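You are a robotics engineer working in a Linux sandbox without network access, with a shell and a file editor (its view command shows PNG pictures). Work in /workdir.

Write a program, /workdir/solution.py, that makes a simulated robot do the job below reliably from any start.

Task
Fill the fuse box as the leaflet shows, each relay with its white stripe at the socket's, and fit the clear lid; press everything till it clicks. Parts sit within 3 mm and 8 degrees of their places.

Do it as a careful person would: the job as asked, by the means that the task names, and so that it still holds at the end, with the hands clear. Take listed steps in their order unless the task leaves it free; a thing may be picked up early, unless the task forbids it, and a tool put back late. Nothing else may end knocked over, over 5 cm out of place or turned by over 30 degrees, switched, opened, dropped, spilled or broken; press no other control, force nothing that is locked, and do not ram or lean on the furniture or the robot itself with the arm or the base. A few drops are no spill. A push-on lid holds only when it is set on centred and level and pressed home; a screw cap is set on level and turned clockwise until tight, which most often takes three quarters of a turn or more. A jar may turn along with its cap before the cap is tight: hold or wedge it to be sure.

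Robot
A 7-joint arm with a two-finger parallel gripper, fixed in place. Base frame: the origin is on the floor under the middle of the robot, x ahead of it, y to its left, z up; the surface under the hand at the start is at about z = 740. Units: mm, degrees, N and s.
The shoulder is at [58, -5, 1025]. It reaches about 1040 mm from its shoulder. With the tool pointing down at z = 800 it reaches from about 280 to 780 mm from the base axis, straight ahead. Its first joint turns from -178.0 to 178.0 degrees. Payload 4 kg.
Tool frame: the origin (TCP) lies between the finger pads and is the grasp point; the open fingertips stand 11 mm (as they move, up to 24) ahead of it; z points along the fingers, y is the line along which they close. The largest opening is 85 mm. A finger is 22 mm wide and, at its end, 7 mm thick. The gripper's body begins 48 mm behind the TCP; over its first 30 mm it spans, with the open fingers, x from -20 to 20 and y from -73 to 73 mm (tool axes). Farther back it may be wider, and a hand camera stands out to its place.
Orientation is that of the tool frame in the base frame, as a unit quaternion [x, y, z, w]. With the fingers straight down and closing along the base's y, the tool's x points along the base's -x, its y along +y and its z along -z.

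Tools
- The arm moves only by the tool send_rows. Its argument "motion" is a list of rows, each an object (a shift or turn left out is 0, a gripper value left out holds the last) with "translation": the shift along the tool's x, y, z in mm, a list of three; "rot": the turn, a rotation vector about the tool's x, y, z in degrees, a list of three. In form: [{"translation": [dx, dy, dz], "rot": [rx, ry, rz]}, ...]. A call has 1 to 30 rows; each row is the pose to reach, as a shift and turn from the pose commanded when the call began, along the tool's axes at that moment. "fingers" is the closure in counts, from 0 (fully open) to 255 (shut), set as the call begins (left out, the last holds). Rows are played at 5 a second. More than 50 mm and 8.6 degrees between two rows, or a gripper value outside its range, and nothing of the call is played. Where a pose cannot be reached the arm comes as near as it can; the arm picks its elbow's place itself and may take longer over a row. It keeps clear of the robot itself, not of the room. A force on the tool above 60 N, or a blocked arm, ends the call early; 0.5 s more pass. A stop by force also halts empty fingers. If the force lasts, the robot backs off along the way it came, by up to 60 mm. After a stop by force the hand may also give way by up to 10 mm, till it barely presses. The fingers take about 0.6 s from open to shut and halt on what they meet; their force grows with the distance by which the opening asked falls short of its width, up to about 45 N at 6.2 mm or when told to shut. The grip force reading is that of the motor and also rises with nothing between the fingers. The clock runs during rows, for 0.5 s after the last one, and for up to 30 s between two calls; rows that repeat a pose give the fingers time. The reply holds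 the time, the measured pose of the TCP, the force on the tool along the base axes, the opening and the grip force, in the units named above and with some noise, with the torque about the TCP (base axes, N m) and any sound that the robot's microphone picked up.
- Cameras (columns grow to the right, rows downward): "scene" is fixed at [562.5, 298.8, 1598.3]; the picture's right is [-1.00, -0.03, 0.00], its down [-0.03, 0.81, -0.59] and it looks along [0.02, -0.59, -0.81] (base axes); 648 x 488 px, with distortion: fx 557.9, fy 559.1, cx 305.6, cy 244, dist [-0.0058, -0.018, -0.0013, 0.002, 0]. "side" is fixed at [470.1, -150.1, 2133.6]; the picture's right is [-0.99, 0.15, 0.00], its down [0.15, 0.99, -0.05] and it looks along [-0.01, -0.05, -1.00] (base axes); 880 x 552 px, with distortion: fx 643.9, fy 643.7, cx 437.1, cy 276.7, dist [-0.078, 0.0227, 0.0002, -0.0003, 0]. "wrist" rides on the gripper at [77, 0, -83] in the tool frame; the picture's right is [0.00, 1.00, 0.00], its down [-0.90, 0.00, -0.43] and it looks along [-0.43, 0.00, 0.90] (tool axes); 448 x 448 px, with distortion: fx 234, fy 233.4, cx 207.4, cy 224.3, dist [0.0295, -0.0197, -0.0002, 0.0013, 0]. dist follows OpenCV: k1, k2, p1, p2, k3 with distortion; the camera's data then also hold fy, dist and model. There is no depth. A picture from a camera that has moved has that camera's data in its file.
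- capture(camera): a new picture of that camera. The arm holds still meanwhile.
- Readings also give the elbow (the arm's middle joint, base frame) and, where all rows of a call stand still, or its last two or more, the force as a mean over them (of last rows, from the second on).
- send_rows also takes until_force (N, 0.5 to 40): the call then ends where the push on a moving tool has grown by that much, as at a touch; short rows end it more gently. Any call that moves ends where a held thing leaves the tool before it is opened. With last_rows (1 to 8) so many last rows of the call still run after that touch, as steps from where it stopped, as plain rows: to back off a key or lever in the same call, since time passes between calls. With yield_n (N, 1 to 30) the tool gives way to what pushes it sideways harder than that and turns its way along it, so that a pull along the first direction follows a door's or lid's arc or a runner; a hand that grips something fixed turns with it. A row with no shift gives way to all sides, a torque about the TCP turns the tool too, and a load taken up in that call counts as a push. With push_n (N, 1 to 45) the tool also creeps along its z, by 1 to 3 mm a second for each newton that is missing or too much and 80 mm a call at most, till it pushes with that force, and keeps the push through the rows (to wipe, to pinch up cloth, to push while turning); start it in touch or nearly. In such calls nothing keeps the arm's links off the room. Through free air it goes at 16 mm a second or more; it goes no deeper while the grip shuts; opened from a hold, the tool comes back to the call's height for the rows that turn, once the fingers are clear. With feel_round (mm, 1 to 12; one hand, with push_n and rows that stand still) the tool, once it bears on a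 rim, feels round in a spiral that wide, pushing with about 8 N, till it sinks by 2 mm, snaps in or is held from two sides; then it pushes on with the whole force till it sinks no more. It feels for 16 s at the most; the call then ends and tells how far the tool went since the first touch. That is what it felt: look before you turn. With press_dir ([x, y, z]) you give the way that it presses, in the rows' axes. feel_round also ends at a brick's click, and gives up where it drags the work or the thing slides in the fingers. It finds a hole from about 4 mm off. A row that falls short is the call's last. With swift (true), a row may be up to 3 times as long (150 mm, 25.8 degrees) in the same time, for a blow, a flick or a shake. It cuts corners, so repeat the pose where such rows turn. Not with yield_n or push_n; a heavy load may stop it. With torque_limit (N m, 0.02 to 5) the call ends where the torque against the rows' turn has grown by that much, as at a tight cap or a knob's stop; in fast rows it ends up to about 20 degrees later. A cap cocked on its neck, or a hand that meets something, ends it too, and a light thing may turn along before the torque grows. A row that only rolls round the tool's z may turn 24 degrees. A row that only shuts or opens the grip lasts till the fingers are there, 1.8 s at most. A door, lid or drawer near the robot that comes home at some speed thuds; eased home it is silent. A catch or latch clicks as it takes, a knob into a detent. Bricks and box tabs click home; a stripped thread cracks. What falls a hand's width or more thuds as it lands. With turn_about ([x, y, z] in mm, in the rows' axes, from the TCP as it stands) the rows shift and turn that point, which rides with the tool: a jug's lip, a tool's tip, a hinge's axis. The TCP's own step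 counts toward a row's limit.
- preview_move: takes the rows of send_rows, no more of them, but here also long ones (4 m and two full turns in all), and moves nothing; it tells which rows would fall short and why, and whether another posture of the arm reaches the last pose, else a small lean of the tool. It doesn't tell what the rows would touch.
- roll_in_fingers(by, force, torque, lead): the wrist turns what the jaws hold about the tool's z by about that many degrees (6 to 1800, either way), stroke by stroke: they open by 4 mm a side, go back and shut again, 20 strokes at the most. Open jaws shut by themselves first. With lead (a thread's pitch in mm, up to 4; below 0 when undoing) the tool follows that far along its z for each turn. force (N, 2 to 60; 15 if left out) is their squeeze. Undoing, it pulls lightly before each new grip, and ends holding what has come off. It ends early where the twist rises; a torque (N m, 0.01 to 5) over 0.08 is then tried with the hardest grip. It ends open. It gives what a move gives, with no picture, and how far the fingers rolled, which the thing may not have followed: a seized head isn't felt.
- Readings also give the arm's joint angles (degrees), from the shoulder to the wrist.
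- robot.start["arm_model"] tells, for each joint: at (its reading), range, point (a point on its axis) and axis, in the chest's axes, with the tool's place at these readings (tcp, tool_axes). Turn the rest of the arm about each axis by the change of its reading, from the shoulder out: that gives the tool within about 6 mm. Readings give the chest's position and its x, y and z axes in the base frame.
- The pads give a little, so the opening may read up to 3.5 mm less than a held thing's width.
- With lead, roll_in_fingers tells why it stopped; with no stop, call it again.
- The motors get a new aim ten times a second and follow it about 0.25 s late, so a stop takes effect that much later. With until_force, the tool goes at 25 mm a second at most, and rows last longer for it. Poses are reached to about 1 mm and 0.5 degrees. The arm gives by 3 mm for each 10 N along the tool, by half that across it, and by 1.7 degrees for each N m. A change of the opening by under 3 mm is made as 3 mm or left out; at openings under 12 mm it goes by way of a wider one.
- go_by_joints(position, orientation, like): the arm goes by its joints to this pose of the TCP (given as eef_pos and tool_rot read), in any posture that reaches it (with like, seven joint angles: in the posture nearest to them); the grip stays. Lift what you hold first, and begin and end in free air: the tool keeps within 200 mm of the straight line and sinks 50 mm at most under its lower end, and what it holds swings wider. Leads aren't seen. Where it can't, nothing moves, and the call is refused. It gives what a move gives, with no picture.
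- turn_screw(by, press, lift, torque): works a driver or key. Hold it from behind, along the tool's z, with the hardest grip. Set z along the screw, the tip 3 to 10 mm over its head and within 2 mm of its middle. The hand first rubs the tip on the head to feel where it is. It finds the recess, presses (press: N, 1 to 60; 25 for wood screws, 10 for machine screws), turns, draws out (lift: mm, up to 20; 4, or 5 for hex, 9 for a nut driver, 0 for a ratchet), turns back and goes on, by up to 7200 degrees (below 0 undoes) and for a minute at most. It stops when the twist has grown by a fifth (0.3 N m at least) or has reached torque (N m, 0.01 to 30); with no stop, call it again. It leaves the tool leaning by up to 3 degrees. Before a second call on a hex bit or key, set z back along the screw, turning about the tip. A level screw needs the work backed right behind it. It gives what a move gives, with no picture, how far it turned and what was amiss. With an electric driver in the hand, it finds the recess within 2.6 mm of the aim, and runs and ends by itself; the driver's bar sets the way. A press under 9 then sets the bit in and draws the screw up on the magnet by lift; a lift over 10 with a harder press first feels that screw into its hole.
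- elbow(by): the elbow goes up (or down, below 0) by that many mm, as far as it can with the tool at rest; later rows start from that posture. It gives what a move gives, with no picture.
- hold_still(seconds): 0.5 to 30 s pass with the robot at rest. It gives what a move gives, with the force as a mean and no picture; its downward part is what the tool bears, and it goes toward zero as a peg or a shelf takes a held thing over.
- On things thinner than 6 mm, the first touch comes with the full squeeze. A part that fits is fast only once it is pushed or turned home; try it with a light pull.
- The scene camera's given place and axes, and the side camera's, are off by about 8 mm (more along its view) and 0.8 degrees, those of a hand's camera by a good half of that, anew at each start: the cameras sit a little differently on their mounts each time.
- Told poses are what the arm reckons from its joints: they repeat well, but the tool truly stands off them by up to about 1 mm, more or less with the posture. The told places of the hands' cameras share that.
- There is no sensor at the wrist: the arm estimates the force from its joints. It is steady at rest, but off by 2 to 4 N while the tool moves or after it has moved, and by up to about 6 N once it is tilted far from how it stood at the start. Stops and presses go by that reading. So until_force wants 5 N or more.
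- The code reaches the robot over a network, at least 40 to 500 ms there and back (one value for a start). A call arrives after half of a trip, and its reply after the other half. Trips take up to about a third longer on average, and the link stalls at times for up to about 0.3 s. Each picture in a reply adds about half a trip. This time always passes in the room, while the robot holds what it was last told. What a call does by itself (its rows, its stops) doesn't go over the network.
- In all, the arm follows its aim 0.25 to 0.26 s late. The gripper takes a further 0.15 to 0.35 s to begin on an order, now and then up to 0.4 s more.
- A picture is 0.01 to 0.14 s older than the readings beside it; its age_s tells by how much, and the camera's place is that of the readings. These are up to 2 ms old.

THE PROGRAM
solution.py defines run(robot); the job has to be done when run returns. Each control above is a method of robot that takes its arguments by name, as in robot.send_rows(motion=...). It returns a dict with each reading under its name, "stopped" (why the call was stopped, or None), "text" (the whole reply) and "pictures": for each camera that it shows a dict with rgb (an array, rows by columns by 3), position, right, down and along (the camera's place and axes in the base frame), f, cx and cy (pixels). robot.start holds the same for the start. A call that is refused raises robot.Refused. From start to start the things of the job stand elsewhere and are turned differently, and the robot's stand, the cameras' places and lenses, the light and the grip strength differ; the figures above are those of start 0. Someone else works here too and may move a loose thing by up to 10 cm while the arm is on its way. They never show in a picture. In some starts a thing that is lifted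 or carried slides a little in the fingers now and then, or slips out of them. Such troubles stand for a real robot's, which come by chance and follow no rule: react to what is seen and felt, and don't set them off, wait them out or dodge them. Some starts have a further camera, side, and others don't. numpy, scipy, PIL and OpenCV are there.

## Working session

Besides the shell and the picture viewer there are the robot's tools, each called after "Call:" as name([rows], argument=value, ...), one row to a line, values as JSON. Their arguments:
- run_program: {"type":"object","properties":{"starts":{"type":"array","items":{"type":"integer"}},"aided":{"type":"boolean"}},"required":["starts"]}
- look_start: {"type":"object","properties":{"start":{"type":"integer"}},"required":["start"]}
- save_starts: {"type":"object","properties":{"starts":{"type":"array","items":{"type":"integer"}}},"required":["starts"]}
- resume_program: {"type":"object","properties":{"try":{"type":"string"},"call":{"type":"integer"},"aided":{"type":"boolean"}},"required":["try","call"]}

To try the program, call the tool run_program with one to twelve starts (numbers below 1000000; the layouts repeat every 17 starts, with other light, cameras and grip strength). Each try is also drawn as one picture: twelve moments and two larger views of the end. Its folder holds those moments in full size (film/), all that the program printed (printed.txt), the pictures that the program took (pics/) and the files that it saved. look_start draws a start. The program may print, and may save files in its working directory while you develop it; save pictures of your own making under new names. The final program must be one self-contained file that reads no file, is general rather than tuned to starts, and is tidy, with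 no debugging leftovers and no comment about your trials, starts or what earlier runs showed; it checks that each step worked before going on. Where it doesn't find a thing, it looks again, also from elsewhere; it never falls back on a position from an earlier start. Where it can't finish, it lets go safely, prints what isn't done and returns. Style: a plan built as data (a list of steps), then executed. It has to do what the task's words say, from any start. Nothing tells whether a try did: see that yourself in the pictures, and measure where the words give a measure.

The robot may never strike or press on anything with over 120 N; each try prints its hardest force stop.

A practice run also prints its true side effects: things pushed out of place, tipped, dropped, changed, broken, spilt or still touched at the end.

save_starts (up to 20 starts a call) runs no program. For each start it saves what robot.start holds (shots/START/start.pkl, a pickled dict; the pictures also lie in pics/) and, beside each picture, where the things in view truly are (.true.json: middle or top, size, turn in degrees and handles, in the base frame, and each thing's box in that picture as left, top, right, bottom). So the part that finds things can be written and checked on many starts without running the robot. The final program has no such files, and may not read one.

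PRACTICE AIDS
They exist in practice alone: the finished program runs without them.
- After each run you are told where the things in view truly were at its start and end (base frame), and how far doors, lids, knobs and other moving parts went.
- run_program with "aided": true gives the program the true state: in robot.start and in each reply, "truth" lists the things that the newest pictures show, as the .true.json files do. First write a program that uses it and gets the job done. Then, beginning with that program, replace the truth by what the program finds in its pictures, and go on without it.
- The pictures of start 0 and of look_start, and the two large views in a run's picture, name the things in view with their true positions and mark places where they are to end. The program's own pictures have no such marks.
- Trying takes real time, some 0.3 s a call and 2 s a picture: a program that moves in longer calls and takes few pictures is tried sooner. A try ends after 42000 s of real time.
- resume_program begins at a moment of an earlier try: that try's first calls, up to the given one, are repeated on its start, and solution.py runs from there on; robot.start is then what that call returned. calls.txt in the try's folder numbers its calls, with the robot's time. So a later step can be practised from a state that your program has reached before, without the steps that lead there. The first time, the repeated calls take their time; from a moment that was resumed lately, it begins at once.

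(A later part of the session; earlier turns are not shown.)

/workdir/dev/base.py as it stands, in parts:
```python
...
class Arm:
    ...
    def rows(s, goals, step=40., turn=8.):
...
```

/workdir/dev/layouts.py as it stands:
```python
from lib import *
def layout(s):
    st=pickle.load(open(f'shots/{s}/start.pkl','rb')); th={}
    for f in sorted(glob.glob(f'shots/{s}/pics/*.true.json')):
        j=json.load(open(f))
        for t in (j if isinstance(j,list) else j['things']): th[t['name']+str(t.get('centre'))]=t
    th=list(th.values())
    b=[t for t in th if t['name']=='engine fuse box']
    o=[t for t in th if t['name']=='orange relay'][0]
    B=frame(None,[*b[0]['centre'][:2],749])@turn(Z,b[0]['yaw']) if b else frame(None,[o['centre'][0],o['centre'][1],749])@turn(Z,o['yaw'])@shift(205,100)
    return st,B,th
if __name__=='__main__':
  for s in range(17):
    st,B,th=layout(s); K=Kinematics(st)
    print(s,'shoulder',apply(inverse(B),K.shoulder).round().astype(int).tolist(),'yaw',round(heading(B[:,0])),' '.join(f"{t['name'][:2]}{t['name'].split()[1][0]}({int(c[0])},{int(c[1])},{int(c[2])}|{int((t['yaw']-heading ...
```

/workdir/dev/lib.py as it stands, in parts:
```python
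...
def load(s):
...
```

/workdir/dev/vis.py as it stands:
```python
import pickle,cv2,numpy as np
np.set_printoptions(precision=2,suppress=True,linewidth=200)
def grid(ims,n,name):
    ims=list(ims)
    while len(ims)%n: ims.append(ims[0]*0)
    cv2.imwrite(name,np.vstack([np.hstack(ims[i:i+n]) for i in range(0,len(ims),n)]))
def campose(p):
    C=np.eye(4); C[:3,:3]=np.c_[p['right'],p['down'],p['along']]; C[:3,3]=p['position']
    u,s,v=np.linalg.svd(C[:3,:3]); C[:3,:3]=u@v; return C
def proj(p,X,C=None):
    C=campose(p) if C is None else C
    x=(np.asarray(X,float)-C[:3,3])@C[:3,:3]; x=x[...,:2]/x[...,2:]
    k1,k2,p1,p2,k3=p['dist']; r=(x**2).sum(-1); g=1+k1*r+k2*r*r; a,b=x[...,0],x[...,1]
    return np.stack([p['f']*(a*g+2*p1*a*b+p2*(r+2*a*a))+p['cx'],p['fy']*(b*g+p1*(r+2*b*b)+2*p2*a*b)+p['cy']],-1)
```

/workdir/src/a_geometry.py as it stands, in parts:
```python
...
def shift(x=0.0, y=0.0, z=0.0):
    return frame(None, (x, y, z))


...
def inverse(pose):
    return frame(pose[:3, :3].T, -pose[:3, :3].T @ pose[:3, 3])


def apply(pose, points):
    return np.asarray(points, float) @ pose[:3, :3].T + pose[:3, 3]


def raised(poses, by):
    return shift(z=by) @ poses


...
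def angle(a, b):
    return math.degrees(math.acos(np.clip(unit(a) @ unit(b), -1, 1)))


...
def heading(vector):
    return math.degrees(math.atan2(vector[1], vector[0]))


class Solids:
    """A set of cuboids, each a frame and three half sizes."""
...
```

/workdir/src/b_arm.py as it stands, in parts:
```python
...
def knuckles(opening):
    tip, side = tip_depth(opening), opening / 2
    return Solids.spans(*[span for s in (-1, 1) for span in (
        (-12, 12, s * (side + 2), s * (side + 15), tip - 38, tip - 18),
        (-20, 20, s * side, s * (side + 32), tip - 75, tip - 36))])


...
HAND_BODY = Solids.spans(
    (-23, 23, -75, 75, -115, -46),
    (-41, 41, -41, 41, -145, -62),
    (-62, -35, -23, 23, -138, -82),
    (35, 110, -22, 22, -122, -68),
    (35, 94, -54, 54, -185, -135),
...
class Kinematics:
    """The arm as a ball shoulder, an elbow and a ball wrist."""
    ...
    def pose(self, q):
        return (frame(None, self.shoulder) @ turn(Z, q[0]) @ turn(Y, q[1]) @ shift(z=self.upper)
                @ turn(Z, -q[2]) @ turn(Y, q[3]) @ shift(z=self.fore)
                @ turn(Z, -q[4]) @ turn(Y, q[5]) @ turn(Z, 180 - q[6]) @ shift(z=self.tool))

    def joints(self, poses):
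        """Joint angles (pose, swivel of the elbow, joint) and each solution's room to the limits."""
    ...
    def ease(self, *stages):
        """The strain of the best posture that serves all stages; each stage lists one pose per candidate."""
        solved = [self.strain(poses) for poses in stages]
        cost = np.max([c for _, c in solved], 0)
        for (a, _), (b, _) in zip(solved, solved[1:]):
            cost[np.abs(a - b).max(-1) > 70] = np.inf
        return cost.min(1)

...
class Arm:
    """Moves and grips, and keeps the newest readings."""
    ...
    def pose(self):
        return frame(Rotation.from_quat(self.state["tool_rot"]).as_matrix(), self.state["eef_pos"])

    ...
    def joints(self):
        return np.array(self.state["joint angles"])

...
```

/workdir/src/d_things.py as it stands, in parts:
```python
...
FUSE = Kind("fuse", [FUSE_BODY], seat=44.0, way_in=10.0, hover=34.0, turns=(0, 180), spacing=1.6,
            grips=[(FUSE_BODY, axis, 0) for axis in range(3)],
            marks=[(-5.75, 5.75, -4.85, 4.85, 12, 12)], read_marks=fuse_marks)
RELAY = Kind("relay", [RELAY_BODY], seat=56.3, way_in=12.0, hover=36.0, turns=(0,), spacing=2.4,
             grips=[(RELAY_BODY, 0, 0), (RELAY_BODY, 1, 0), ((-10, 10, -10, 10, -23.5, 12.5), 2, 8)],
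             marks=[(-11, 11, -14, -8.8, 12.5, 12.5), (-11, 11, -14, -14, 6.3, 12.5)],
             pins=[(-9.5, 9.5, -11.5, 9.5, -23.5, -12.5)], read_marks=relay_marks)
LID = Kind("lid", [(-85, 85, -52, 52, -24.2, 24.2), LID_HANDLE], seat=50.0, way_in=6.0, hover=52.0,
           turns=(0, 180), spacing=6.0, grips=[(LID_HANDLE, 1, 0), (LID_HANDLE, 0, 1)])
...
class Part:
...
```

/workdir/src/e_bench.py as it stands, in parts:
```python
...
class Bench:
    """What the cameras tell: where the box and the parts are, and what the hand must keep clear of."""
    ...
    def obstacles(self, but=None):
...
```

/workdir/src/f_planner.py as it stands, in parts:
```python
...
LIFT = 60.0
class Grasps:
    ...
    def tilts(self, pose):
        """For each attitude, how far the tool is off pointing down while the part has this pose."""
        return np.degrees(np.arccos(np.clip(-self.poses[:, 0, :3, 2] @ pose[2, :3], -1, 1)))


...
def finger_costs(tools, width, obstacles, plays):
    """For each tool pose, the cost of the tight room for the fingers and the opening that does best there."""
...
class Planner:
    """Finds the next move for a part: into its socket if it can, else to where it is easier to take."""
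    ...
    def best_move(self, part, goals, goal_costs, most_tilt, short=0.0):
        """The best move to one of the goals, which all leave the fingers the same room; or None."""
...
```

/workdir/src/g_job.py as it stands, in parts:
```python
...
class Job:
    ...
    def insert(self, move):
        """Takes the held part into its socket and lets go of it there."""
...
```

```bash
cd /workdir && python dev/layouts.py; for r in 023_start20 023_start23; do echo == $r; tail -22 runs/$r/trace.txt | cut -c1-200; tail -8 runs/$r/calls.txt | cut -c1-400; done
```

```text
0 shoulder [187, -618, 276] yaw -135 grr(-265,-99,18|0) blr(-137,-189,5|227L) grr(-308,-150,14|261L) orr(-205,-100,18|0) yef(268,-149,6|269L) ref(151,-26,6|318L) grf(297,-15,6|278L) pif(157,-232,-3|215L) grf(243,-214,-3|316L) blf(396,-76,-3|16L) pif(240,-36,6|148L) cll(-235,30,32|0)
1 shoulder [187, -619, 276] yaw -135 grr(-265,-100,18|0) blr(-71,-182,8|270) grr(-341,-59,14|134L) orr(-205,-100,18|0) yef(233,-140,6|273L) ref(153,54,6|37L) grf(387,-124,-3|258L) pif(154,-133,6|50L) grf(199,-75,12|0) blf(353,-80,6|118L) pif(305,-17,6|132L) cll(-235,30,32|0)
2 shoulder [137, -669, 276] yaw -135 grr(-265,-100,18|0) blr(-163,-182,8|270) grr(-390,-95,5|116L) orr(-205,-100,18|0) yef(254,-121,6|28L) ref(163,61,6|162L) grf(291,-4,6|326L) pif(148,-54,6|337L) grf(211,-117,6|280L) blf(349,-46,6|185L) pif(271,60,6|226L) cll(-286,33,32|194)
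3 shoulder [137, -669, 276] yaw -135 grr(-265,-100,18|0) blr(-151,-182,5|276L) grr(-343,-144,14|185L) orr(-205,-100,18|0) yef(285,-105,6|128L) ref(133,-14,6|272L) grf(362,38,3|54) pif(173,-146,6|112L) grf(264,-174,-2|148L) blf(348,-86,6|182L) pif(310,-35,6|358L) cll(-268,21,32|187)
4 shoulder [38, -618, 276] yaw -135 grr(-265,-99,18|0) blr(-128,-157,14|285L) grr(-390,-159,5|125L) orr(-205,-100,18|0) yef(243,-94,6|83L) ref(163,56,6|324L) grf(327,-59,6|271L) pif(171,-135,6|330L) grf(207,-110,6|256L) blf(323,-100,6|284L) pif(282,-26,6|55L) cll(-290,57,32|17)
5 shoulder [37, -619, 276] yaw -135 grr(-265,-100,18|0) blr(-129,-177,9|285L) grr(-344,-107,14|153L) orr(-205,-100,18|0) yef(237,-122,6|231L) ref(132,33,6|20L) grf(292,-64,6|6L) pif(176,-158,6|49L) grf(219,-92,6|259L) blf(301,-180,-3|259L) pif(257,-34,6|79L) cll(-271,30,32|130)
6 shoulder [88, -669, 276] yaw -135 grr(-264,-100,18|0) blr(-76,-200,9|256U) grr(-314,-35,14|331L) orr(-205,-100,18|0) yef(166,-227,-3|5L) ref(142,49,6|72L) grf(374,-43,-2|250L) pif(132,-82,6|303L) grf(199,-83,6|239L) blf(293,-127,6|33L) pif(243,-17,6|306L) cll(-202,36,32|261)
7 shoulder [88, -668, 276] yaw -135 grr(-264,-100,18|0) blr(-153,-193,5|119L) grr(-339,-131,14|175L) orr(-205,-100,18|0) yef(269,-35,6|107L) ref(167,-7,6|313L) grf(362,46,3|235) pif(134,-95,6|278L) grf(221,-166,4|208) blf(306,-110,6|212L) pif(272,-5,6|337L) cll(-235,30,32|0)
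8 shoulder [188, -619, 276] yaw -135 grr(-265,-100,18|0) blr(-122,-116,14|120L) grr(-382,-82,5|141L) orr(-205,-100,18|0) yef(227,-87,6|199L) ref(150,31,6|128L) grf(335,59,6|169L) pif(187,-177,-2|302L) grf(195,-30,6|60L) blf(312,-43,6|199L) pif(216,34,6|150L) cll(-282,33,32|20)
9 shoulder [130, -551, 276] yaw -90 grr(-265,-100,18|360) blr(-85,-146,14|270L) grr(-338,-96,14|91L) orr(-205,-100,18|360) yef(234,-74,6|111L) ref(144,22,6|11L) grf(287,69,6|179L) pif(150,-114,6|107L) grf(200,-75,12|360) blf(370,-97,-2|198L) pif(272,-46,6|354L) cll(-228,1,32|177)
10 shoulder [37, -619, 276] yaw -135 grr(-265,-100,18|0) blr(-173,-189,5|31L) grr(-344,-180,5|53L) orr(-205,-100,18|0) yef(265,-62,6|167L) ref(150,4,12|0) grf(310,-8,6|327L) pif(134,-172,2|188) grf(176,-136,6|245L) blf(323,-165,4|217) pif(223,-40,6|78L) cll(-273,40,32|101)
11 shoulder [138, -619, 276] yaw -135 grr(-264,-100,18|0) blr(-75,-180,7|263) grr(-310,-76,14|62L) orr(-204,-100,18|0) yef(245,-130,6|116L) ref(148,30,6|83L) grf(301,-47,6|194L) pif(178,-134,6|50L) grf(209,-146,6|22L) blf(338,-72,6|0L) pif(235,-21,6|216L) cll(-204,36,32|5)
12 shoulder [38, -618, 276] yaw -135 grr(-265,-99,18|0) blr(-95,-193,5|145L) grr(-312,-130,14|172L) orr(-205,-100,18|0) yef(250,-75,12|0) ref(146,83,6|208L) grf(282,-23,6|192L) pif(161,-94,6|216L) grf(183,-54,6|272L) blf(314,-128,6|356L) pif(246,-28,6|279L) cll(-253,26,32|337)
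13 shoulder [87, -619, 276] yaw -135 grr(-265,-100,18|0) blr(-156,-131,14|182L) grr(-383,-42,5|273L) orr(-206,-100,18|0) yef(233,-101,6|125L) ref(172,-5,6|116L) grf(322,48,6|344L) pif(132,-117,6|277L) grf(199,-75,12|0) blf(317,-71,6|101L) pif(273,-21,6|88L) cll(-235,30,32|0)
14 shoulder [180, -551, 276] yaw -90 grr(-265,-100,18|360) blr(-77,-179,5|92L) grr(-331,-169,12|270) orr(-205,-100,18|360) yef(219,-119,6|39L) ref(141,51,6|263L) grf(290,48,6|26L) pif(158,-52,6|190L) grf(200,-75,12|360) blf(315,-76,6|316L) pif(226,-32,6|6L) cll(-189,19,32|93)
15 shoulder [38, -719, 276] yaw -135 grr(-265,-101,18|0) blr(-70,-156,14|276L) grr(-291,-183,8|270) orr(-205,-100,18|0) yef(221,-174,2|213) ref(160,-39,6|237L) grf(276,-48,6|101L) pif(149,-122,6|165L) grf(181,-147,6|58L) blf(257,-152,6|104L) pif(226,-48,6|177L) cll(-245,50,32|205)
16 shoulder [87, -619, 276] yaw -135 grr(-265,-100,18|0) blr(-105,-192,5|56L) grr(-314,-66,14|81L) orr(-206,-100,18|0) yef(222,-113,6|249L) ref(161,82,6|229L) grf(272,52,6|9L) pif(156,-19,6|176L) grf(188,-79,6|102L) blf(330,-54,6|133L) pif(238,64,6|135L) cll(-201,24,32|92)
== 023_start20
[397]     #183 send_rows {'until_force': 15.0} 15 (-13.3,27.6,89.4) F (1.1,0.0,1.3) op 28.1  stopped in row 11: the force on the tool changed by as much as was ask
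[400]     #184 send_rows {'until_force': 25.0} 25 (-13.1,27.5,84.5) F (1.0,1.6,0.8) op 28.1 snap stopped in row 17: the force on the tool changed by as much as was ask
[404]   set_in True (-0.1,-0.1,-2.0)
[404]   release (-18.8,26.8,49.0)
[408]    box_in (0.3,-0.3,-0.1)
[408]   height pic48 -0.8 blue relay (-19.0,27.0,50.8) tilt 0 ERR (0.8,0.2,0.2) tilt 0 yaw -0
[408] STEP grey relay into HORN
[422]   inspect #194 pic51 grey relay (-328.8,-71.5,13.5) tilt 90 ERR (0.6,0.9,-0.1) tilt 90 yaw -0 13
[422]   pick cost 14.9 w 36.0 op 54.0 tilt 40>40 to (-100.0,-125.0,14.0) up 0 short 0.0
[430]   confirm pic52 grey relay (-328.9,-71.4,13.5) tilt 90 ERR (0.5,1.0,-0.1) tilt 90 yaw 0
[443]    carry #204 pic53 grey relay (-105.5,-121.6,55.0) tilt 90 ERR (-0.2,0.9,-0.6) tilt 90 yaw -0 op 36.0 shift (-0.0,-0.0,0.0) 0.1
[444]     #206 send_rows {'until_force': 6.0}  (-110.4,-133.0,28.2) F (-0.2,1.4,1.9) op 36.0  stopped in row 16: the force on the tool changed by as much as was ask
[448]   release (-104.3,-122.6,13.4)
[467]   inspect #215 pic56 grey relay (-104.4,-122.7,13.4) tilt 90 ERR (0.1,0.5,-0.2) tilt 90 yaw -0 14
[467]   pick cost 5.0 w 28.0 op 46.0 tilt 45>45 to (-100.0,-125.0,23.5) up 1 short 0.0
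[474]     #217 go_by_joints {}  (-87.7,-132.2,88.1) F (-2.1,1.9,0.6) op 85.2  
[481]   confirm pic57 grey relay (-104.2,-122.4,13.4) tilt 90 ERR (0.3,0.8,-0.2) tilt 90 yaw -1
[501] TROUBLE in travel it found no way there; nothing moved
[505] TROUBLE in travel it found no way there; nothing moved
[508] TROUBLE in travel it found no way there; nothing moved
[512] TROUBLE in travel it found no way there; nothing moved
[512] TROUBLE in recover the hand cannot get clear
224 489.6 s send_rows
225 490.9 s send_rows
226 493.2 s send_rows
227 494.7 s send_rows
228 500.9 s send_rows
229 504.9 s send_rows
230 508.2 s send_rows
231 511.5 s send_rows
== 023_start23
[161]   height pic25 -1.0 grey relay (-57.0,27.0,50.8) tilt 0 ERR (-0.5,0.1,0.7) tilt 0 yaw -1
[161] STEP blue relay into FAN
[186]   inspect #87 pic28 blue relay (-75.5,-199.9,8.6) tilt 180 ERR (0.2,0.1,0.5) tilt 180 yaw 89 13
[186]   pick cost 6.1 w 28.0 op 46.0 tilt 35>55 to (-50.0,-125.0,14.0) up 0 short 0.0
[202]   confirm pic29 blue relay (-75.1,-199.8,8.5) tilt 180 ERR (0.6,0.3,0.4) tilt 180 yaw 90
[225]    carry #102 pic30 blue relay (-53.6,-127.5,55.0) tilt 90 ERR (0.1,-0.3,-0.2) tilt 90 yaw -12 op 28.0 shift (0.3,0.0,-0.0) 0.1
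[226]     #104 send_rows {'until_force': 6.0}  (-65.3,-133.5,24.6) F (5.0,0.6,3.4) op 28.0  stopped in row 16: the force on the tool changed by as much as was ask
[230]   release (-55.5,-127.8,13.1)
[251]   inspect #113 pic33 blue relay (-55.3,-127.5,13.4) tilt 90 ERR (-0.2,-0.3,0.2) tilt 90 yaw -6 13
[251]   pick cost 0.8 w 28.0 op 46.0 tilt 0>0 to (-50.0,-125.0,14.0) up 0 short 0.0
[261]   confirm pic34 blue relay (-55.1,-127.6,13.3) tilt 90 ERR (0.0,-0.4,0.2) tilt 90 yaw -33
[282]    carry #129 pic35 blue relay (-50.7,-120.0,53.0) tilt 90 ERR (0.2,0.2,-1.1) tilt 90 yaw -62 op 28.0 shift (-0.1,0.0,0.9) 0.0
[284]     #131 send_rows {'until_force': 6.0}  (-49.9,-124.6,28.5) F (-0.4,0.0,1.6) op 28.0  stopped in row 16: the force on the tool changed by as much as was ask
[288]   release (-49.9,-118.9,12.3)
[307]   inspect #140 pic38 blue relay (-49.9,-119.0,13.2) tilt 90 ERR (0.3,0.5,0.1) tilt 90 yaw -82 13
[307]   pick cost 5.2 w 28.0 op 46.0 tilt 40>50 to (-50.0,-125.0,23.5) up 1 short 0.0
[318]   confirm pic39 blue relay (-49.7,-118.6,13.1) tilt 90 ERR (0.5,0.9,-0.0) tilt 90 yaw 88
[333] TROUBLE in travel it found no way there; nothing moved
[333] TROUBLE in travel there is no free way to a pose
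[333] TROUBLE in travel there is no free way to a pose
[333] TROUBLE in travel there is no free way to a pose
[333] TROUBLE in recover the hand cannot get clear
143 317.9 s send_rows
144 318.1 s capture
145 319.3 s send_rows
146 322.3 s send_rows
147 323.4 s send_rows
148 325.1 s send_rows
149 326.4 s send_rows
150 333.2 s send_rows
```

```bash
cd /workdir && cat src/a_geometry.py src/b_arm.py > solution.py && cat >> solution.py <<'E'

def run(robot):
    np.set_printoptions(precision=1, suppress=True, linewidth=200)
    a = Arm(robot); s = robot.start
    print(s['text'][:900])
    print(a.joints, a.pose)
    q, room = a.kinematics.joints([a.pose])
    for k in range(0, 21, 2): print(a.kinematics.SWIVELS[k], q[0, k], room[0, k])
    print(a.kinematics.low, a.kinematics.high)
E
```

```text
(no output)
```

Call:
resume_program(try="023_start23", call=150)

```text
start 23: the program ran to its end; ended at 333 s after 0 calls; force stops 0; side effects: fb relay1 is still touched; picture: runs/024_start23/film.png
truly, at the start (base frame, mm): grey relay middle [711.0, -153.0, 767.0], turned -135.0 degrees; blue relay middle [507.0, -216.0, 758.0], turned 121.0 degrees; grey relay middle [792.0, -164.0, 763.0], turned -164.0 degrees; orange relay middle [669.0, -195.0, 767.0], turned -135.0 degrees; yellow fuse middle [317.0, -368.0, 746.0], turned -130.0 degrees; red fuse middle [529.0, -546.0, 755.0], turned -63.0 degrees; green fuse middle [300.0, -645.0, 747.0], turned 115.0 degrees; pink fuse middle [443.0, -446.0, 755.0], turned 168.0 degrees; green fuse middle [395.0, -493.0, 755.0], turned 104.0 degrees; blue fuse middle [298.0, -528.0, 755.0], turned -102.0 degrees; pink fuse middle [411.0, -571.0, 755.0], turned 171.0 degrees; clear lid middle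 [763.0, -293.0, 781.0], turned 126.0 degrees; engine fuse box middle [595.0, -411.0, 777.0], turned -135.0 degrees; fuse box board middle [584.0, -400.0, 744.0], turned -135.0 degrees; white fuse middle [457.0, -556.0, 761.0], turned -135.0 degrees
truly, at the end (base frame, mm): grey relay middle [654.0, -390.0, 800.0], turned -134.0 degrees; blue relay middle [542.0, -288.0, 827.0], turned -135.0 degrees; grey relay middle [792.0, -164.0, 763.0], turned -160.0 degrees; orange relay middle [669.0, -195.0, 767.0], turned -135.0 degrees; yellow fuse middle [317.0, -368.0, 746.0], turned -130.0 degrees; red fuse middle [529.0, -546.0, 755.0], turned -63.0 degrees; green fuse middle [300.0, -645.0, 747.0], turned 115.0 degrees; pink fuse middle [443.0, -446.0, 755.0], turned 168.0 degrees; green fuse middle [395.0, -493.0, 755.0], turned 104.0 degrees; blue fuse middle [298.0, -527.0, 755.0], turned -102.0 degrees; pink fuse middle [411.0, -571.0, 755.0], turned 171.0 degrees; clear lid middle [763.0, -293.0, 781.0], turned 126.0 degrees; fuse box board middle [584.0, -400.0, 744.0], turned -135.0 degrees; engine fuse box middle [595.0, -411.0, 777.0], turned -135.0 degrees; white fuse middle [457.0, -556.0, 761.0], turned -135.0 degrees; fuse box leaflet middle [791.0, -569.0, 873.0], turned -137.0 degrees
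time_s: 333.2
eef_pos: [531.2, -298.3, 845.8]
tool_rot: [0.839, 0.345, 0.388, -0.162]
wrist_force: [-2.1, -2.8, -2.9]
wrist_torque: [0.53, -0.53, -0.01]
opening: 28.0
grasp_force: 42.6
joint angles: [-32.5, 61.3, 46.3, 83.8, 99.0, -96.3, -35.2]
elbow: [369.1, -206.0, 1223.3]
joints allow a turn about the tool's z of: [140.0, -210.0]
chest position: [-0.0, -0.0, 1024.7]
chest axes: [[1.0, 0.0, 0.0], [0.0, 1.0, 0.0], [0.0, 0.0, 1.0]]
[-32.5  61.3  46.3  83.8  99.  -96.3 -35.2] [[   0.5    0.7    0.5  531.2]
 [   0.5   -0.7    0.5 -298.3]
 [   0.8   -0.    -0.6  845.8]
 [   0.     0.     0.     1. ]]
-50.0 [-29.   66.9  56.3  82.7 -88.3 103.9 145.4] 13.097545975627327
-40.0 [-32.9  62.6  46.4  82.7 -81.8  96.4 144.8] 20.567751927847183
-30.0 [-37.7  58.9  35.7  82.7 -75.2  89.1 143.3] 27.915725838605184
-20.0 [-43.5  56.1  24.3  82.7 -68.4  82.  140.9] 34.08966921515659
-10.0 [-49.9  54.3  12.3  82.7 -61.1  75.2 137.7] 37.348883641527834
0.0 [-56.8  53.7   0.   82.7 -53.2  68.9 133.4] 41.62150301537932
10.0 [-63.7  54.3 -12.3  82.7 -44.4  63.2 128. ] 47.026031911278864
20.0 [-70.2  56.1 -24.3  82.7 -34.5  58.5 121.3] 53.45568433582021
30.0 [-75.9  58.9 -35.7  82.7 -23.6  54.8 113.5] 49.8085810711107
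40.0 [-80.8  62.6 -46.4  82.7 -11.7  52.5 104.6] 47.53217792732021
50.0 [-84.6  66.9 -56.3  82.7   0.7  51.8  95.2] 46.81497692148955
[-175. -126. -175.   12. -175. -117. -175.] [175. 126. 175. 145. 175. 117. 175.]
```

```bash
cd /workdir && grep -c go_by_joints runs/014*/trace.txt runs/023*/trace.txt; cat > dev/state.py <<'E'
from lib import *
class FakeArm: pass
def state(run, n=-1):
    d=glob.glob(f'/workdir/runs/{run}*')[0]; s=int(d.split('start')[1])
    L=pickle.load(open(d+'/looks.pkl','rb')); l=L[n] if n<0 else [x for x in L if x['n']==n][0]
    st=pickle.load(open(f'/workdir/shots/{s%17}/start.pkl','rb'))
    arm=FakeArm(); arm.kinematics=Kinematics(st)
    b=Bench.__new__(Bench); b.arm=arm; b.box=l['box']; b.clutter=Solids(); b.surveyed=True
    K={'fuse':FUSE,'relay':RELAY,'lid':LID}
    b.parts=[Part(K[k],c,p,f) for k,c,p,f,h in l['parts']]
    return b,l
def listing(b):
    for i,p in enumerate(b.parts): print(i,p,apply(inverse(b.box),p.place).round(1),f'tilt {angle(p.pose[:3,2],Z):.0f}',p.fitted)
E
cat > /tmp/t.py <<'E'
import sys; sys.path.insert(0,'/workdir/dev')
from state import *
b,l=state('023_start15'); listing(b)
print(apply(inverse(b.box),b.arm.kinematics.shoulder))
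pl=Planner(b)
part=[p for p in b.parts if p.kind is RELAY and p.colour=='grey' and not p.fitted][0]
sock=b.box@shift(19,27,RELAY.seat)
for short in (0,5.5,7,8.5):
  for mt in (27,35):
    m=pl.best_move(part,np.array([sock]),0,mt,short)
    print(short,mt,m and (round(m.cost,1),round(angle((sock@m.grasp)[:3,2],-Z)),m.grasp[:3,3].round(1),m.opening_after))
E
python /tmp/t.py
```

```text
runs/014_start0/trace.txt:3
runs/014_start14/trace.txt:4
runs/014_start15/trace.txt:0
runs/014_start5/trace.txt:3
runs/023_start14/trace.txt:8
runs/023_start15/trace.txt:0
runs/023_start18/trace.txt:0
runs/023_start19/trace.txt:5
runs/023_start20/trace.txt:1
runs/023_start23/trace.txt:0
0 red fuse [159.7 -38.5   5.7] tilt 90 False
1 pink fuse [225.9 -47.5   5.3] tilt 90 False
2 pink fuse [ 148.9 -121.3    5.5] tilt 90 False
3 green fuse [276.2 -46.3   5.6] tilt 90 False
4 green fuse [ 181.2 -145.4    5.6] tilt 90 False
5 yellow fuse [ 220.9 -172.2    0.7] tilt 74 False
6 blue relay [-19.   27.   56.3] tilt 0 True
7 blue fuse [ 257.2 -151.5    5.7] tilt 90 False
8 orange relay [-204.7  -99.9   23. ] tilt 0 False
9 lid [-243.5   50.6   23.6] tilt 0 False
10 grey relay [-57.   27.   56.3] tilt 0 True
11 grey fuse [199.7   5.5  11.4] tilt 0 False
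12 grey relay [ -50.1 -123.9   24. ] tilt 0 False
[  38.51 -718.68  276.06]
0 27 None
0 35 None
5.5 27 None
5.5 35 None
7 27 (np.float64(8.9), 10, array([ 0. ,  2.5, 31.9]), np.float64(38.0))
7 35 (np.float64(8.6), 15, array([ 0. , -2.5, 32.4]), np.float64(38.0))
8.5 27 (np.float64(5.9), 10, array([ 0. , -1.4, 31.2]), np.float64(38.0))
8.5 35 (np.float64(5.7), 10, array([ 0. , -1.4, 31.2]), np.float64(38.0))
```

```bash
cd /workdir && tail -5 runs/023_start18/trace.txt | cut -c1-200; cat > /tmp/t.py <<'E'
import sys; sys.path.insert(0,'/workdir/dev')
from state import *
b,l=state('023_start18'); listing(b)
print(apply(inverse(b.box),b.arm.kinematics.shoulder))
pl=Planner(b)
part=[p for p in b.parts if p.kind is RELAY and p.colour=='grey' and not p.fitted][0]
print((inverse(b.box)@part.pose).round(2))
obst=b.obstacles(but=part); K=b.arm.kinematics
for g in pl.grasps[RELAY]:
    before=g.tilts(part.pose); rows=np.flatnonzero(before<70)
    if not len(rows): continue
    poses=g.poses[rows]
    taking,op=finger_costs(part.pose@poses,g.width,obst,(18,11,6))
    cost=g.costs[rows]+taking; best=np.arange(len(rows)),cost.argmin(1)
    tools=part.pose@poses[best]
    e0=K.ease(tools); e1=K.ease(tools,raised(tools,LIFT)); e2=K.ease(tools,raised(tools,30))
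    gap=(knuckles(g.width+18)+HAND_BODY).gap(obst,tools,16)
    print('width',g.width)
    for r in range(len(rows)):
        if np.isfinite(e0[r]): print(round(before[rows[r]]), round(heading((inverse(b.box)@tools[r])[:3,2])), 'cam',round(heading((inverse(b.box)@tools[r])[:3,0])), cost[best][r].round(1), e0[r].round(1),e1[r].round(1),e2[r].round(1),gap[r].round(1))
E
python /tmp/t.py
```

```text
[427]   inspect #204 pic74 grey relay (-340.6,-59.8,13.3) tilt 90 ERR (-0.2,0.4,0.0) tilt 90 yaw -38 13
[427] TROUBLE in advance there is no way to grip it
[442]   inspect #210 pic77 grey relay (-340.8,-59.9,13.6) tilt 90 ERR (-0.3,0.2,0.4) tilt 90 yaw -22 13
[442] TROUBLE in advance there is no way to grip it
[442] TROUBLE in do too many tries
0 red fuse [152.6  54.2   5.7] tilt 90 False
1 pink fuse [305.8 -16.7   5.6] tilt 90 False
2 pink fuse [ 153.9 -132.5    5.6] tilt 90 False
3 green fuse [ 386.5 -123.1   -3.3] tilt 90 False
4 green fuse [200.1 -74.5  11.8] tilt 0 False
5 yellow fuse [ 234.2 -139.6    5.8] tilt 90 False
6 blue relay [-19.   27.   56.3] tilt 0 True
7 blue fuse [353.1 -79.7   5.7] tilt 90 False
8 orange relay [-205.1 -100.2   22.8] tilt 0 False
9 lid [-235.3   30.3   23.8] tilt 0 False
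10 grey relay [-57.   27.   56.3] tilt 0 True
11 grey relay [-336.   -62.7   13.3] tilt 90 False
12 grey fuse [199.9   5.4  11.5] tilt 0 False
[ 188.02 -619.04  274.97]
[[   0.     -0.54    0.84 -336.02]
 [  -0.     -0.84   -0.54  -62.73]
 [   1.     -0.     -0.     13.28]
 [   0.      0.      0.      1.  ]]
width 28.0
65 147 cam -33 0.8 0.0 0.0 0.0 -47
60 147 cam -33 0.8 0.0 0.0 0.0 -36
55 147 cam -33 0.8 0.0 0.0 0.0 -25
50 147 cam -33 0.8 0.1 0.3 0.2 -13
45 147 cam -33 0.8 0.4 0.4 0.4 -3
40 147 cam -33 0.8 0.5 0.5 0.5 -3
35 147 cam -33 0.8 0.5 0.5 0.5 -3
30 147 cam -33 0.8 0.2 0.2 0.2 -1
25 147 cam -33 0.8 0.0 0.1 0.0 -2
20 147 cam -33 0.7 0.1 0.3 0.2 -3
15 147 cam -33 0.7 0.5 0.6 0.5 -4
10 147 cam -33 0.7 1.1 1.8 1.3 -4
10 147 cam 147 0.7 0.6 1.7 1.0 -4
15 147 cam 147 0.7 0.0 0.0 0.0 -4
20 147 cam 147 0.7 0.0 0.0 0.0 -3
25 147 cam 147 0.8 0.0 0.0 0.0 -2
30 147 cam 147 0.8 0.2 0.2 0.2 -1
35 147 cam 147 0.8 0.5 0.5 0.5 0
40 147 cam 147 0.8 0.5 0.5 0.5 0
45 147 cam 147 0.8 0.4 0.4 0.4 1
50 147 cam 147 0.8 0.1 0.3 0.2 1
55 147 cam 147 0.8 0.1 0.1 0.1 -4
60 147 cam 147 0.8 0.3 0.3 0.3 -4
65 147 cam 147 0.8 0.5 0.5 0.5 -11
width 36.0
```

```bash
cd /workdir && grep -B3 -A2 -h "left the\|slipped" runs/014*/trace.txt runs/023*/trace.txt | grep -v box_in | cut -c1-170 | head -60; grep -h -B1 -A1 go_by_joints runs/023_start14/trace.txt | cut -c1-140
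```

```text
[530]   inspect #300 pic65 yellow fuse (-50.1,-124.9,11.3) tilt 0 ERR (-0.2,-0.3,0.9) tilt 0 yaw 0 13
[530]   pick cost 2.3 w 14.0 op 32.0 tilt 0>0 to (-66.0,-26.0,44.0) up 1
[543]   confirm pic66 yellow fuse (-49.8,-125.1,11.3) tilt 0 ERR (0.1,-0.5,0.9) tilt 0 yaw 1
[554]     #313 send_rows {} (-52.2,-105.5,100.7) F (0.2,2.4,0.5) op 0.0  stopped in row 4: the held thing left the tool; the commanded pose is 
[555] TROUBLE in travel stopped in row 4: the held thing left the tool; the commanded pose is now the measured one
[570] SURVEY ['red fuse(131.8,32.8,6.0)', 'pink fuse(257.0,-34.2,5.7)', 'pink fuse(175.9,-157.1,5.7)', 'green fuse(291.9,-64.1,6.0)', 'green fuse(219.4,-91.7,5.5)', 'blue
[595] SURVEY ['red fuse(131.8,32.8,6.0)', 'pink fuse(257.0,-34.2,5.7)', 'pink fuse(175.9,-157.1,5.7)', 'green fuse(291.9,-64.1,6.0)', 'green fuse(219.4,-91.7,5.5)', 'blue
--
[672]   inspect #386 pic88 red fuse (132.3,33.5,5.2) tilt 90 ERR (0.6,0.3,0.8) tilt 90 yaw -0 14
[672]   pick cost 13.0 w 14.0 op 32.0 tilt 30>60 to (150.0,-30.0,12.0) up 1
[689]   confirm pic89 red fuse (132.1,33.3,5.1) tilt 90 ERR (0.4,0.1,0.8) tilt 90 yaw -0
[697]     #397 send_rows {} (149.0,-27.8,78.9) F (1.2,0.9,1.0) op 0.0  stopped in row 20: the held thing left the tool; the commanded pose is
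[701] TROUBLE in travel stopped in row 20: the held thing left the tool; the commanded pose is now the measured one
[717] SURVEY ['pink fuse(257.0,-34.2,5.7)', 'pink fuse(175.9,-157.1,5.7)', 'green fuse(291.9,-64.1,6.0)', 'green fuse(219.4,-91.7,5.5)', 'blue fuse(301.4,-179.3,-2.9)', '
[733]   inspect #411 pic95 red fuse (128.8,11.6,5.3) tilt 90 ERR (0.6,0.3,0.9) tilt 90 yaw 0 14
[733]   pick cost 3.2 w 14.0 op 32.0 tilt 5>5 to (50.0,-125.0,6.0) up 0
[740]   confirm pic96 red fuse (128.5,11.1,5.2) tilt 90 ERR (0.3,-0.1,0.9) tilt 90 yaw 0
[752]     #424 send_rows {} (51.3,-122.4,90.4) F (2.3,-1.0,-0.4) op 0.0  stopped in row 19: the held thing left the tool; the commanded pose is
[756] TROUBLE in travel stopped in row 19: the held thing left the tool; the commanded pose is now the measured one
[770] SURVEY ['pink fuse(257.0,-34.2,5.7)', 'pink fuse(175.9,-157.1,5.7)', 'green fuse(291.9,-64.1,6.0)', 'green fuse(219.4,-91.7,5.5)', 'blue fuse(301.4,-179.3,-2.9)', '
[781]   inspect #438 pic102 red fuse (58.6,-103.1,5.2) tilt 90 ERR (1.1,0.2,0.8) tilt 90 yaw 1 15
--
[145]   inspect #75 pic27 blue relay (-162.4,-182.0,8.5) tilt 80 ERR (-0.0,-0.1,-0.1) tilt 80 yaw 0 13
[145]   pick cost 5.5 w 28.0 op 46.0 tilt 22>60 to (-50.0,-125.0,23.5) up 1 short 0.0
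[154]   confirm pic28 blue relay (-162.4,-182.2,8.4) tilt 80 ERR (0.0,-0.3,-0.3) tilt 80 yaw 1
[166]     #87 send_rows {}  (-173.2,-176.2,87.5) F (-2.1,0.7,0.2) op 0.0  stopped in row 3: the held thing left the tool; the commanded pose is 
[167] TROUBLE in pick stopped in row 3: the held thing left the tool; the commanded pose is now the measured one
[184] SURVEY ['red fuse(162.9,61.3,5.5)', 'pink fuse(147.9,-54.0,5.6)', 'pink fuse(271.1,61.3,5.5)', 'green fuse(211.5,-116.5,6.2)', 'green fuse(291.1,-3.8,5.7)', 'yellow
[197]   inspect #101 pic34 blue relay (-171.3,-237.7,4.9) tilt 90 ERR (0.3,0.1,-0.8) tilt 90 yaw 0 13
--
[1024]   inspect #495 pic105 pink fuse (151.3,-91.1,12.1) tilt 0 ERR (-0.1,-0.0,-0.6) tilt 0 yaw -0 13
[1024]   pick cost 3.6 w 12.0 op 30.0 tilt 0>0 to (0.0,-26.0,44.0) up 1 short 0.0
[1033]   confirm pic106 pink fuse (151.5,-91.5,12.1) tilt 0 ERR (0.1,-0.4,-0.6) tilt 0 yaw -0
[1043]     #506 send_rows {}  (144.5,-88.1,98.3) F (-1.0,-0.2,0.5) op 0.0  stopped in row 1: the held thing left the tool; the commanded pose is 
[1044] TROUBLE in travel stopped in row 1: the held thing left the tool; the commanded pose is now the measured one
[1060] SURVEY ['pink fuse(271.1,61.3,5.5)', 'green fuse(291.1,-3.8,5.7)', 'blue fuse(349.1,-45.6,5.8)', 'lid(-286.3,34.0,23.9)', 'grey fuse(200.0,5.2,11.7)', 'pink fuse(1
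[1076]   inspect #521 pic112 pink fuse (152.4,-91.6,12.3) tilt 0 ERR (0.9,-0.5,-0.3) tilt 0 yaw 1 13
--
[1252]   inspect #610 pic129 blue fuse (349.3,-46.3,5.8) tilt 90 ERR (-0.1,-0.6,-0.8) tilt 90 yaw -0 13
[1252]   pick cost 2.7 w 14.0 op 32.0 tilt 0>0 to (200.0,-90.0,6.0) up 0 short 0.0
[1261]   confirm pic130 blue fuse (349.3,-46.0,5.8) tilt 90 ERR (-0.0,-0.3,-0.8) tilt 90 yaw 0
[1275]     #624 send_rows {}  (259.8,-63.2,87.3) F (-1.3,-0.2,1.4) op 0.0  stopped in row 24: the held thing left the tool; the commanded pose is
[1280] TROUBLE in travel stopped in row 24: the held thing left the tool; the commanded pose is now the measured one
[1294] SURVEY ['pink fuse(271.1,61.3,5.5)', 'lid(-286.3,34.0,23.9)', 'grey fuse(200.0,5.2,11.7)', 'blue fuse(265.8,-61.5,5.9)']
[1315]   inspect #638 pic136 blue fuse (265.9,-61.4,6.3) tilt 90 ERR (-0.1,-0.1,-0.4) tilt 90 yaw -0 13
[15]     #4 go_by_joints {}  (497.6,143.1,1090.9) F (-1.7,-1.3,1.5) op 85.3  
[26]     #7 go_by_joints {}  (4.7,-45.0,223.9) F (0.5,-0.1,1.3) op 85.3  
[34] fit_box 0.55 (613.4,184.6,742.9) -89.69 mount (0.0,0.0,-0.0) (-0.0,0.0,-0.0)
--
[53] fit_box 0.47 (611.6,180.2,749.0) -90.49 mount (2.2,-0.4,-9.3) (-0.6,0.1,0.8)
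[67]     #27 go_by_joints {}  (168.8,-220.5,183.1) F (-1.0,-0.5,2.5) op 85.3  
[91] fit_box 0.48 (611.7,180.3,749.0) -89.94 mount (2.1,-0.8,-9.1) (-0.7,0.0,0.2)
--
[197]   pick cost 6.5 w 28.0 op 46.0 tilt 30>60 to (-50.0,-125.0,23.5) up 1 short 0.0
[208]     #85 go_by_joints {}  (-76.5,-194.1,81.2) F (-0.5,-0.5,2.7) op 84.8  
[213]   confirm pic28 blue relay (-77.7,-179.1,3.7) tilt 90 ERR (-0.8,0.5,-1.3) tilt 90 yaw 30
--
[858] STEP first green 40 A fuse
[873]     #384 go_by_joints {}  (266.1,-83.8,81.5) F (-0.1,-0.9,1.0) op 85.3  
[883]   inspect #387 pic83 green fuse (199.7,-75.2,11.6) tilt 0 ERR (-0.5,0.6,-0.4) tilt 0 yaw -1 17
--
[960]   confirm pic90 pink fuse (158.2,-52.7,5.0) tilt 90 ERR (-0.1,0.2,-1.0) tilt 90 yaw -1
[979]     #434 go_by_joints {}  (172.4,-89.8,84.7) F (-0.1,-2.9,-0.7) op 14.0  
[985]    carry #436 pic91 pink fuse (149.9,-89.8,53.1) tilt 0 ERR (-0.2,0.0,0.1) tilt 0 yaw -0 op 14.0 shift (0.6,-0.0,-0.3) 0.1
--
[1216]   pick cost 10.2 w 14.0 op 32.0 tilt 30>60 to (300.0,-90.0,12.0) up 1 short 0.0
[1226]     #542 go_by_joints {}  (306.2,-86.4,88.8) F (-0.5,-0.9,1.6) op 85.3  
[1230]   confirm pic112 blue fuse (314.8,-76.5,4.9) tilt 90 ERR (-0.4,0.5,-1.0) tilt 90 yaw -1
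--
[1347]   pick cost 10.1 w 14.0 op 32.0 tilt 30>60 to (200.0,-90.0,12.0) up 1 short 0.0
[1358]     #599 go_by_joints {}  (227.0,-45.6,88.9) F (-1.2,-0.4,0.8) op 85.3  
[1363]   confirm pic123 pink fuse (226.6,-32.6,5.3) tilt 90 ERR (0.4,0.3,-0.7) tilt 90 yaw -1
```

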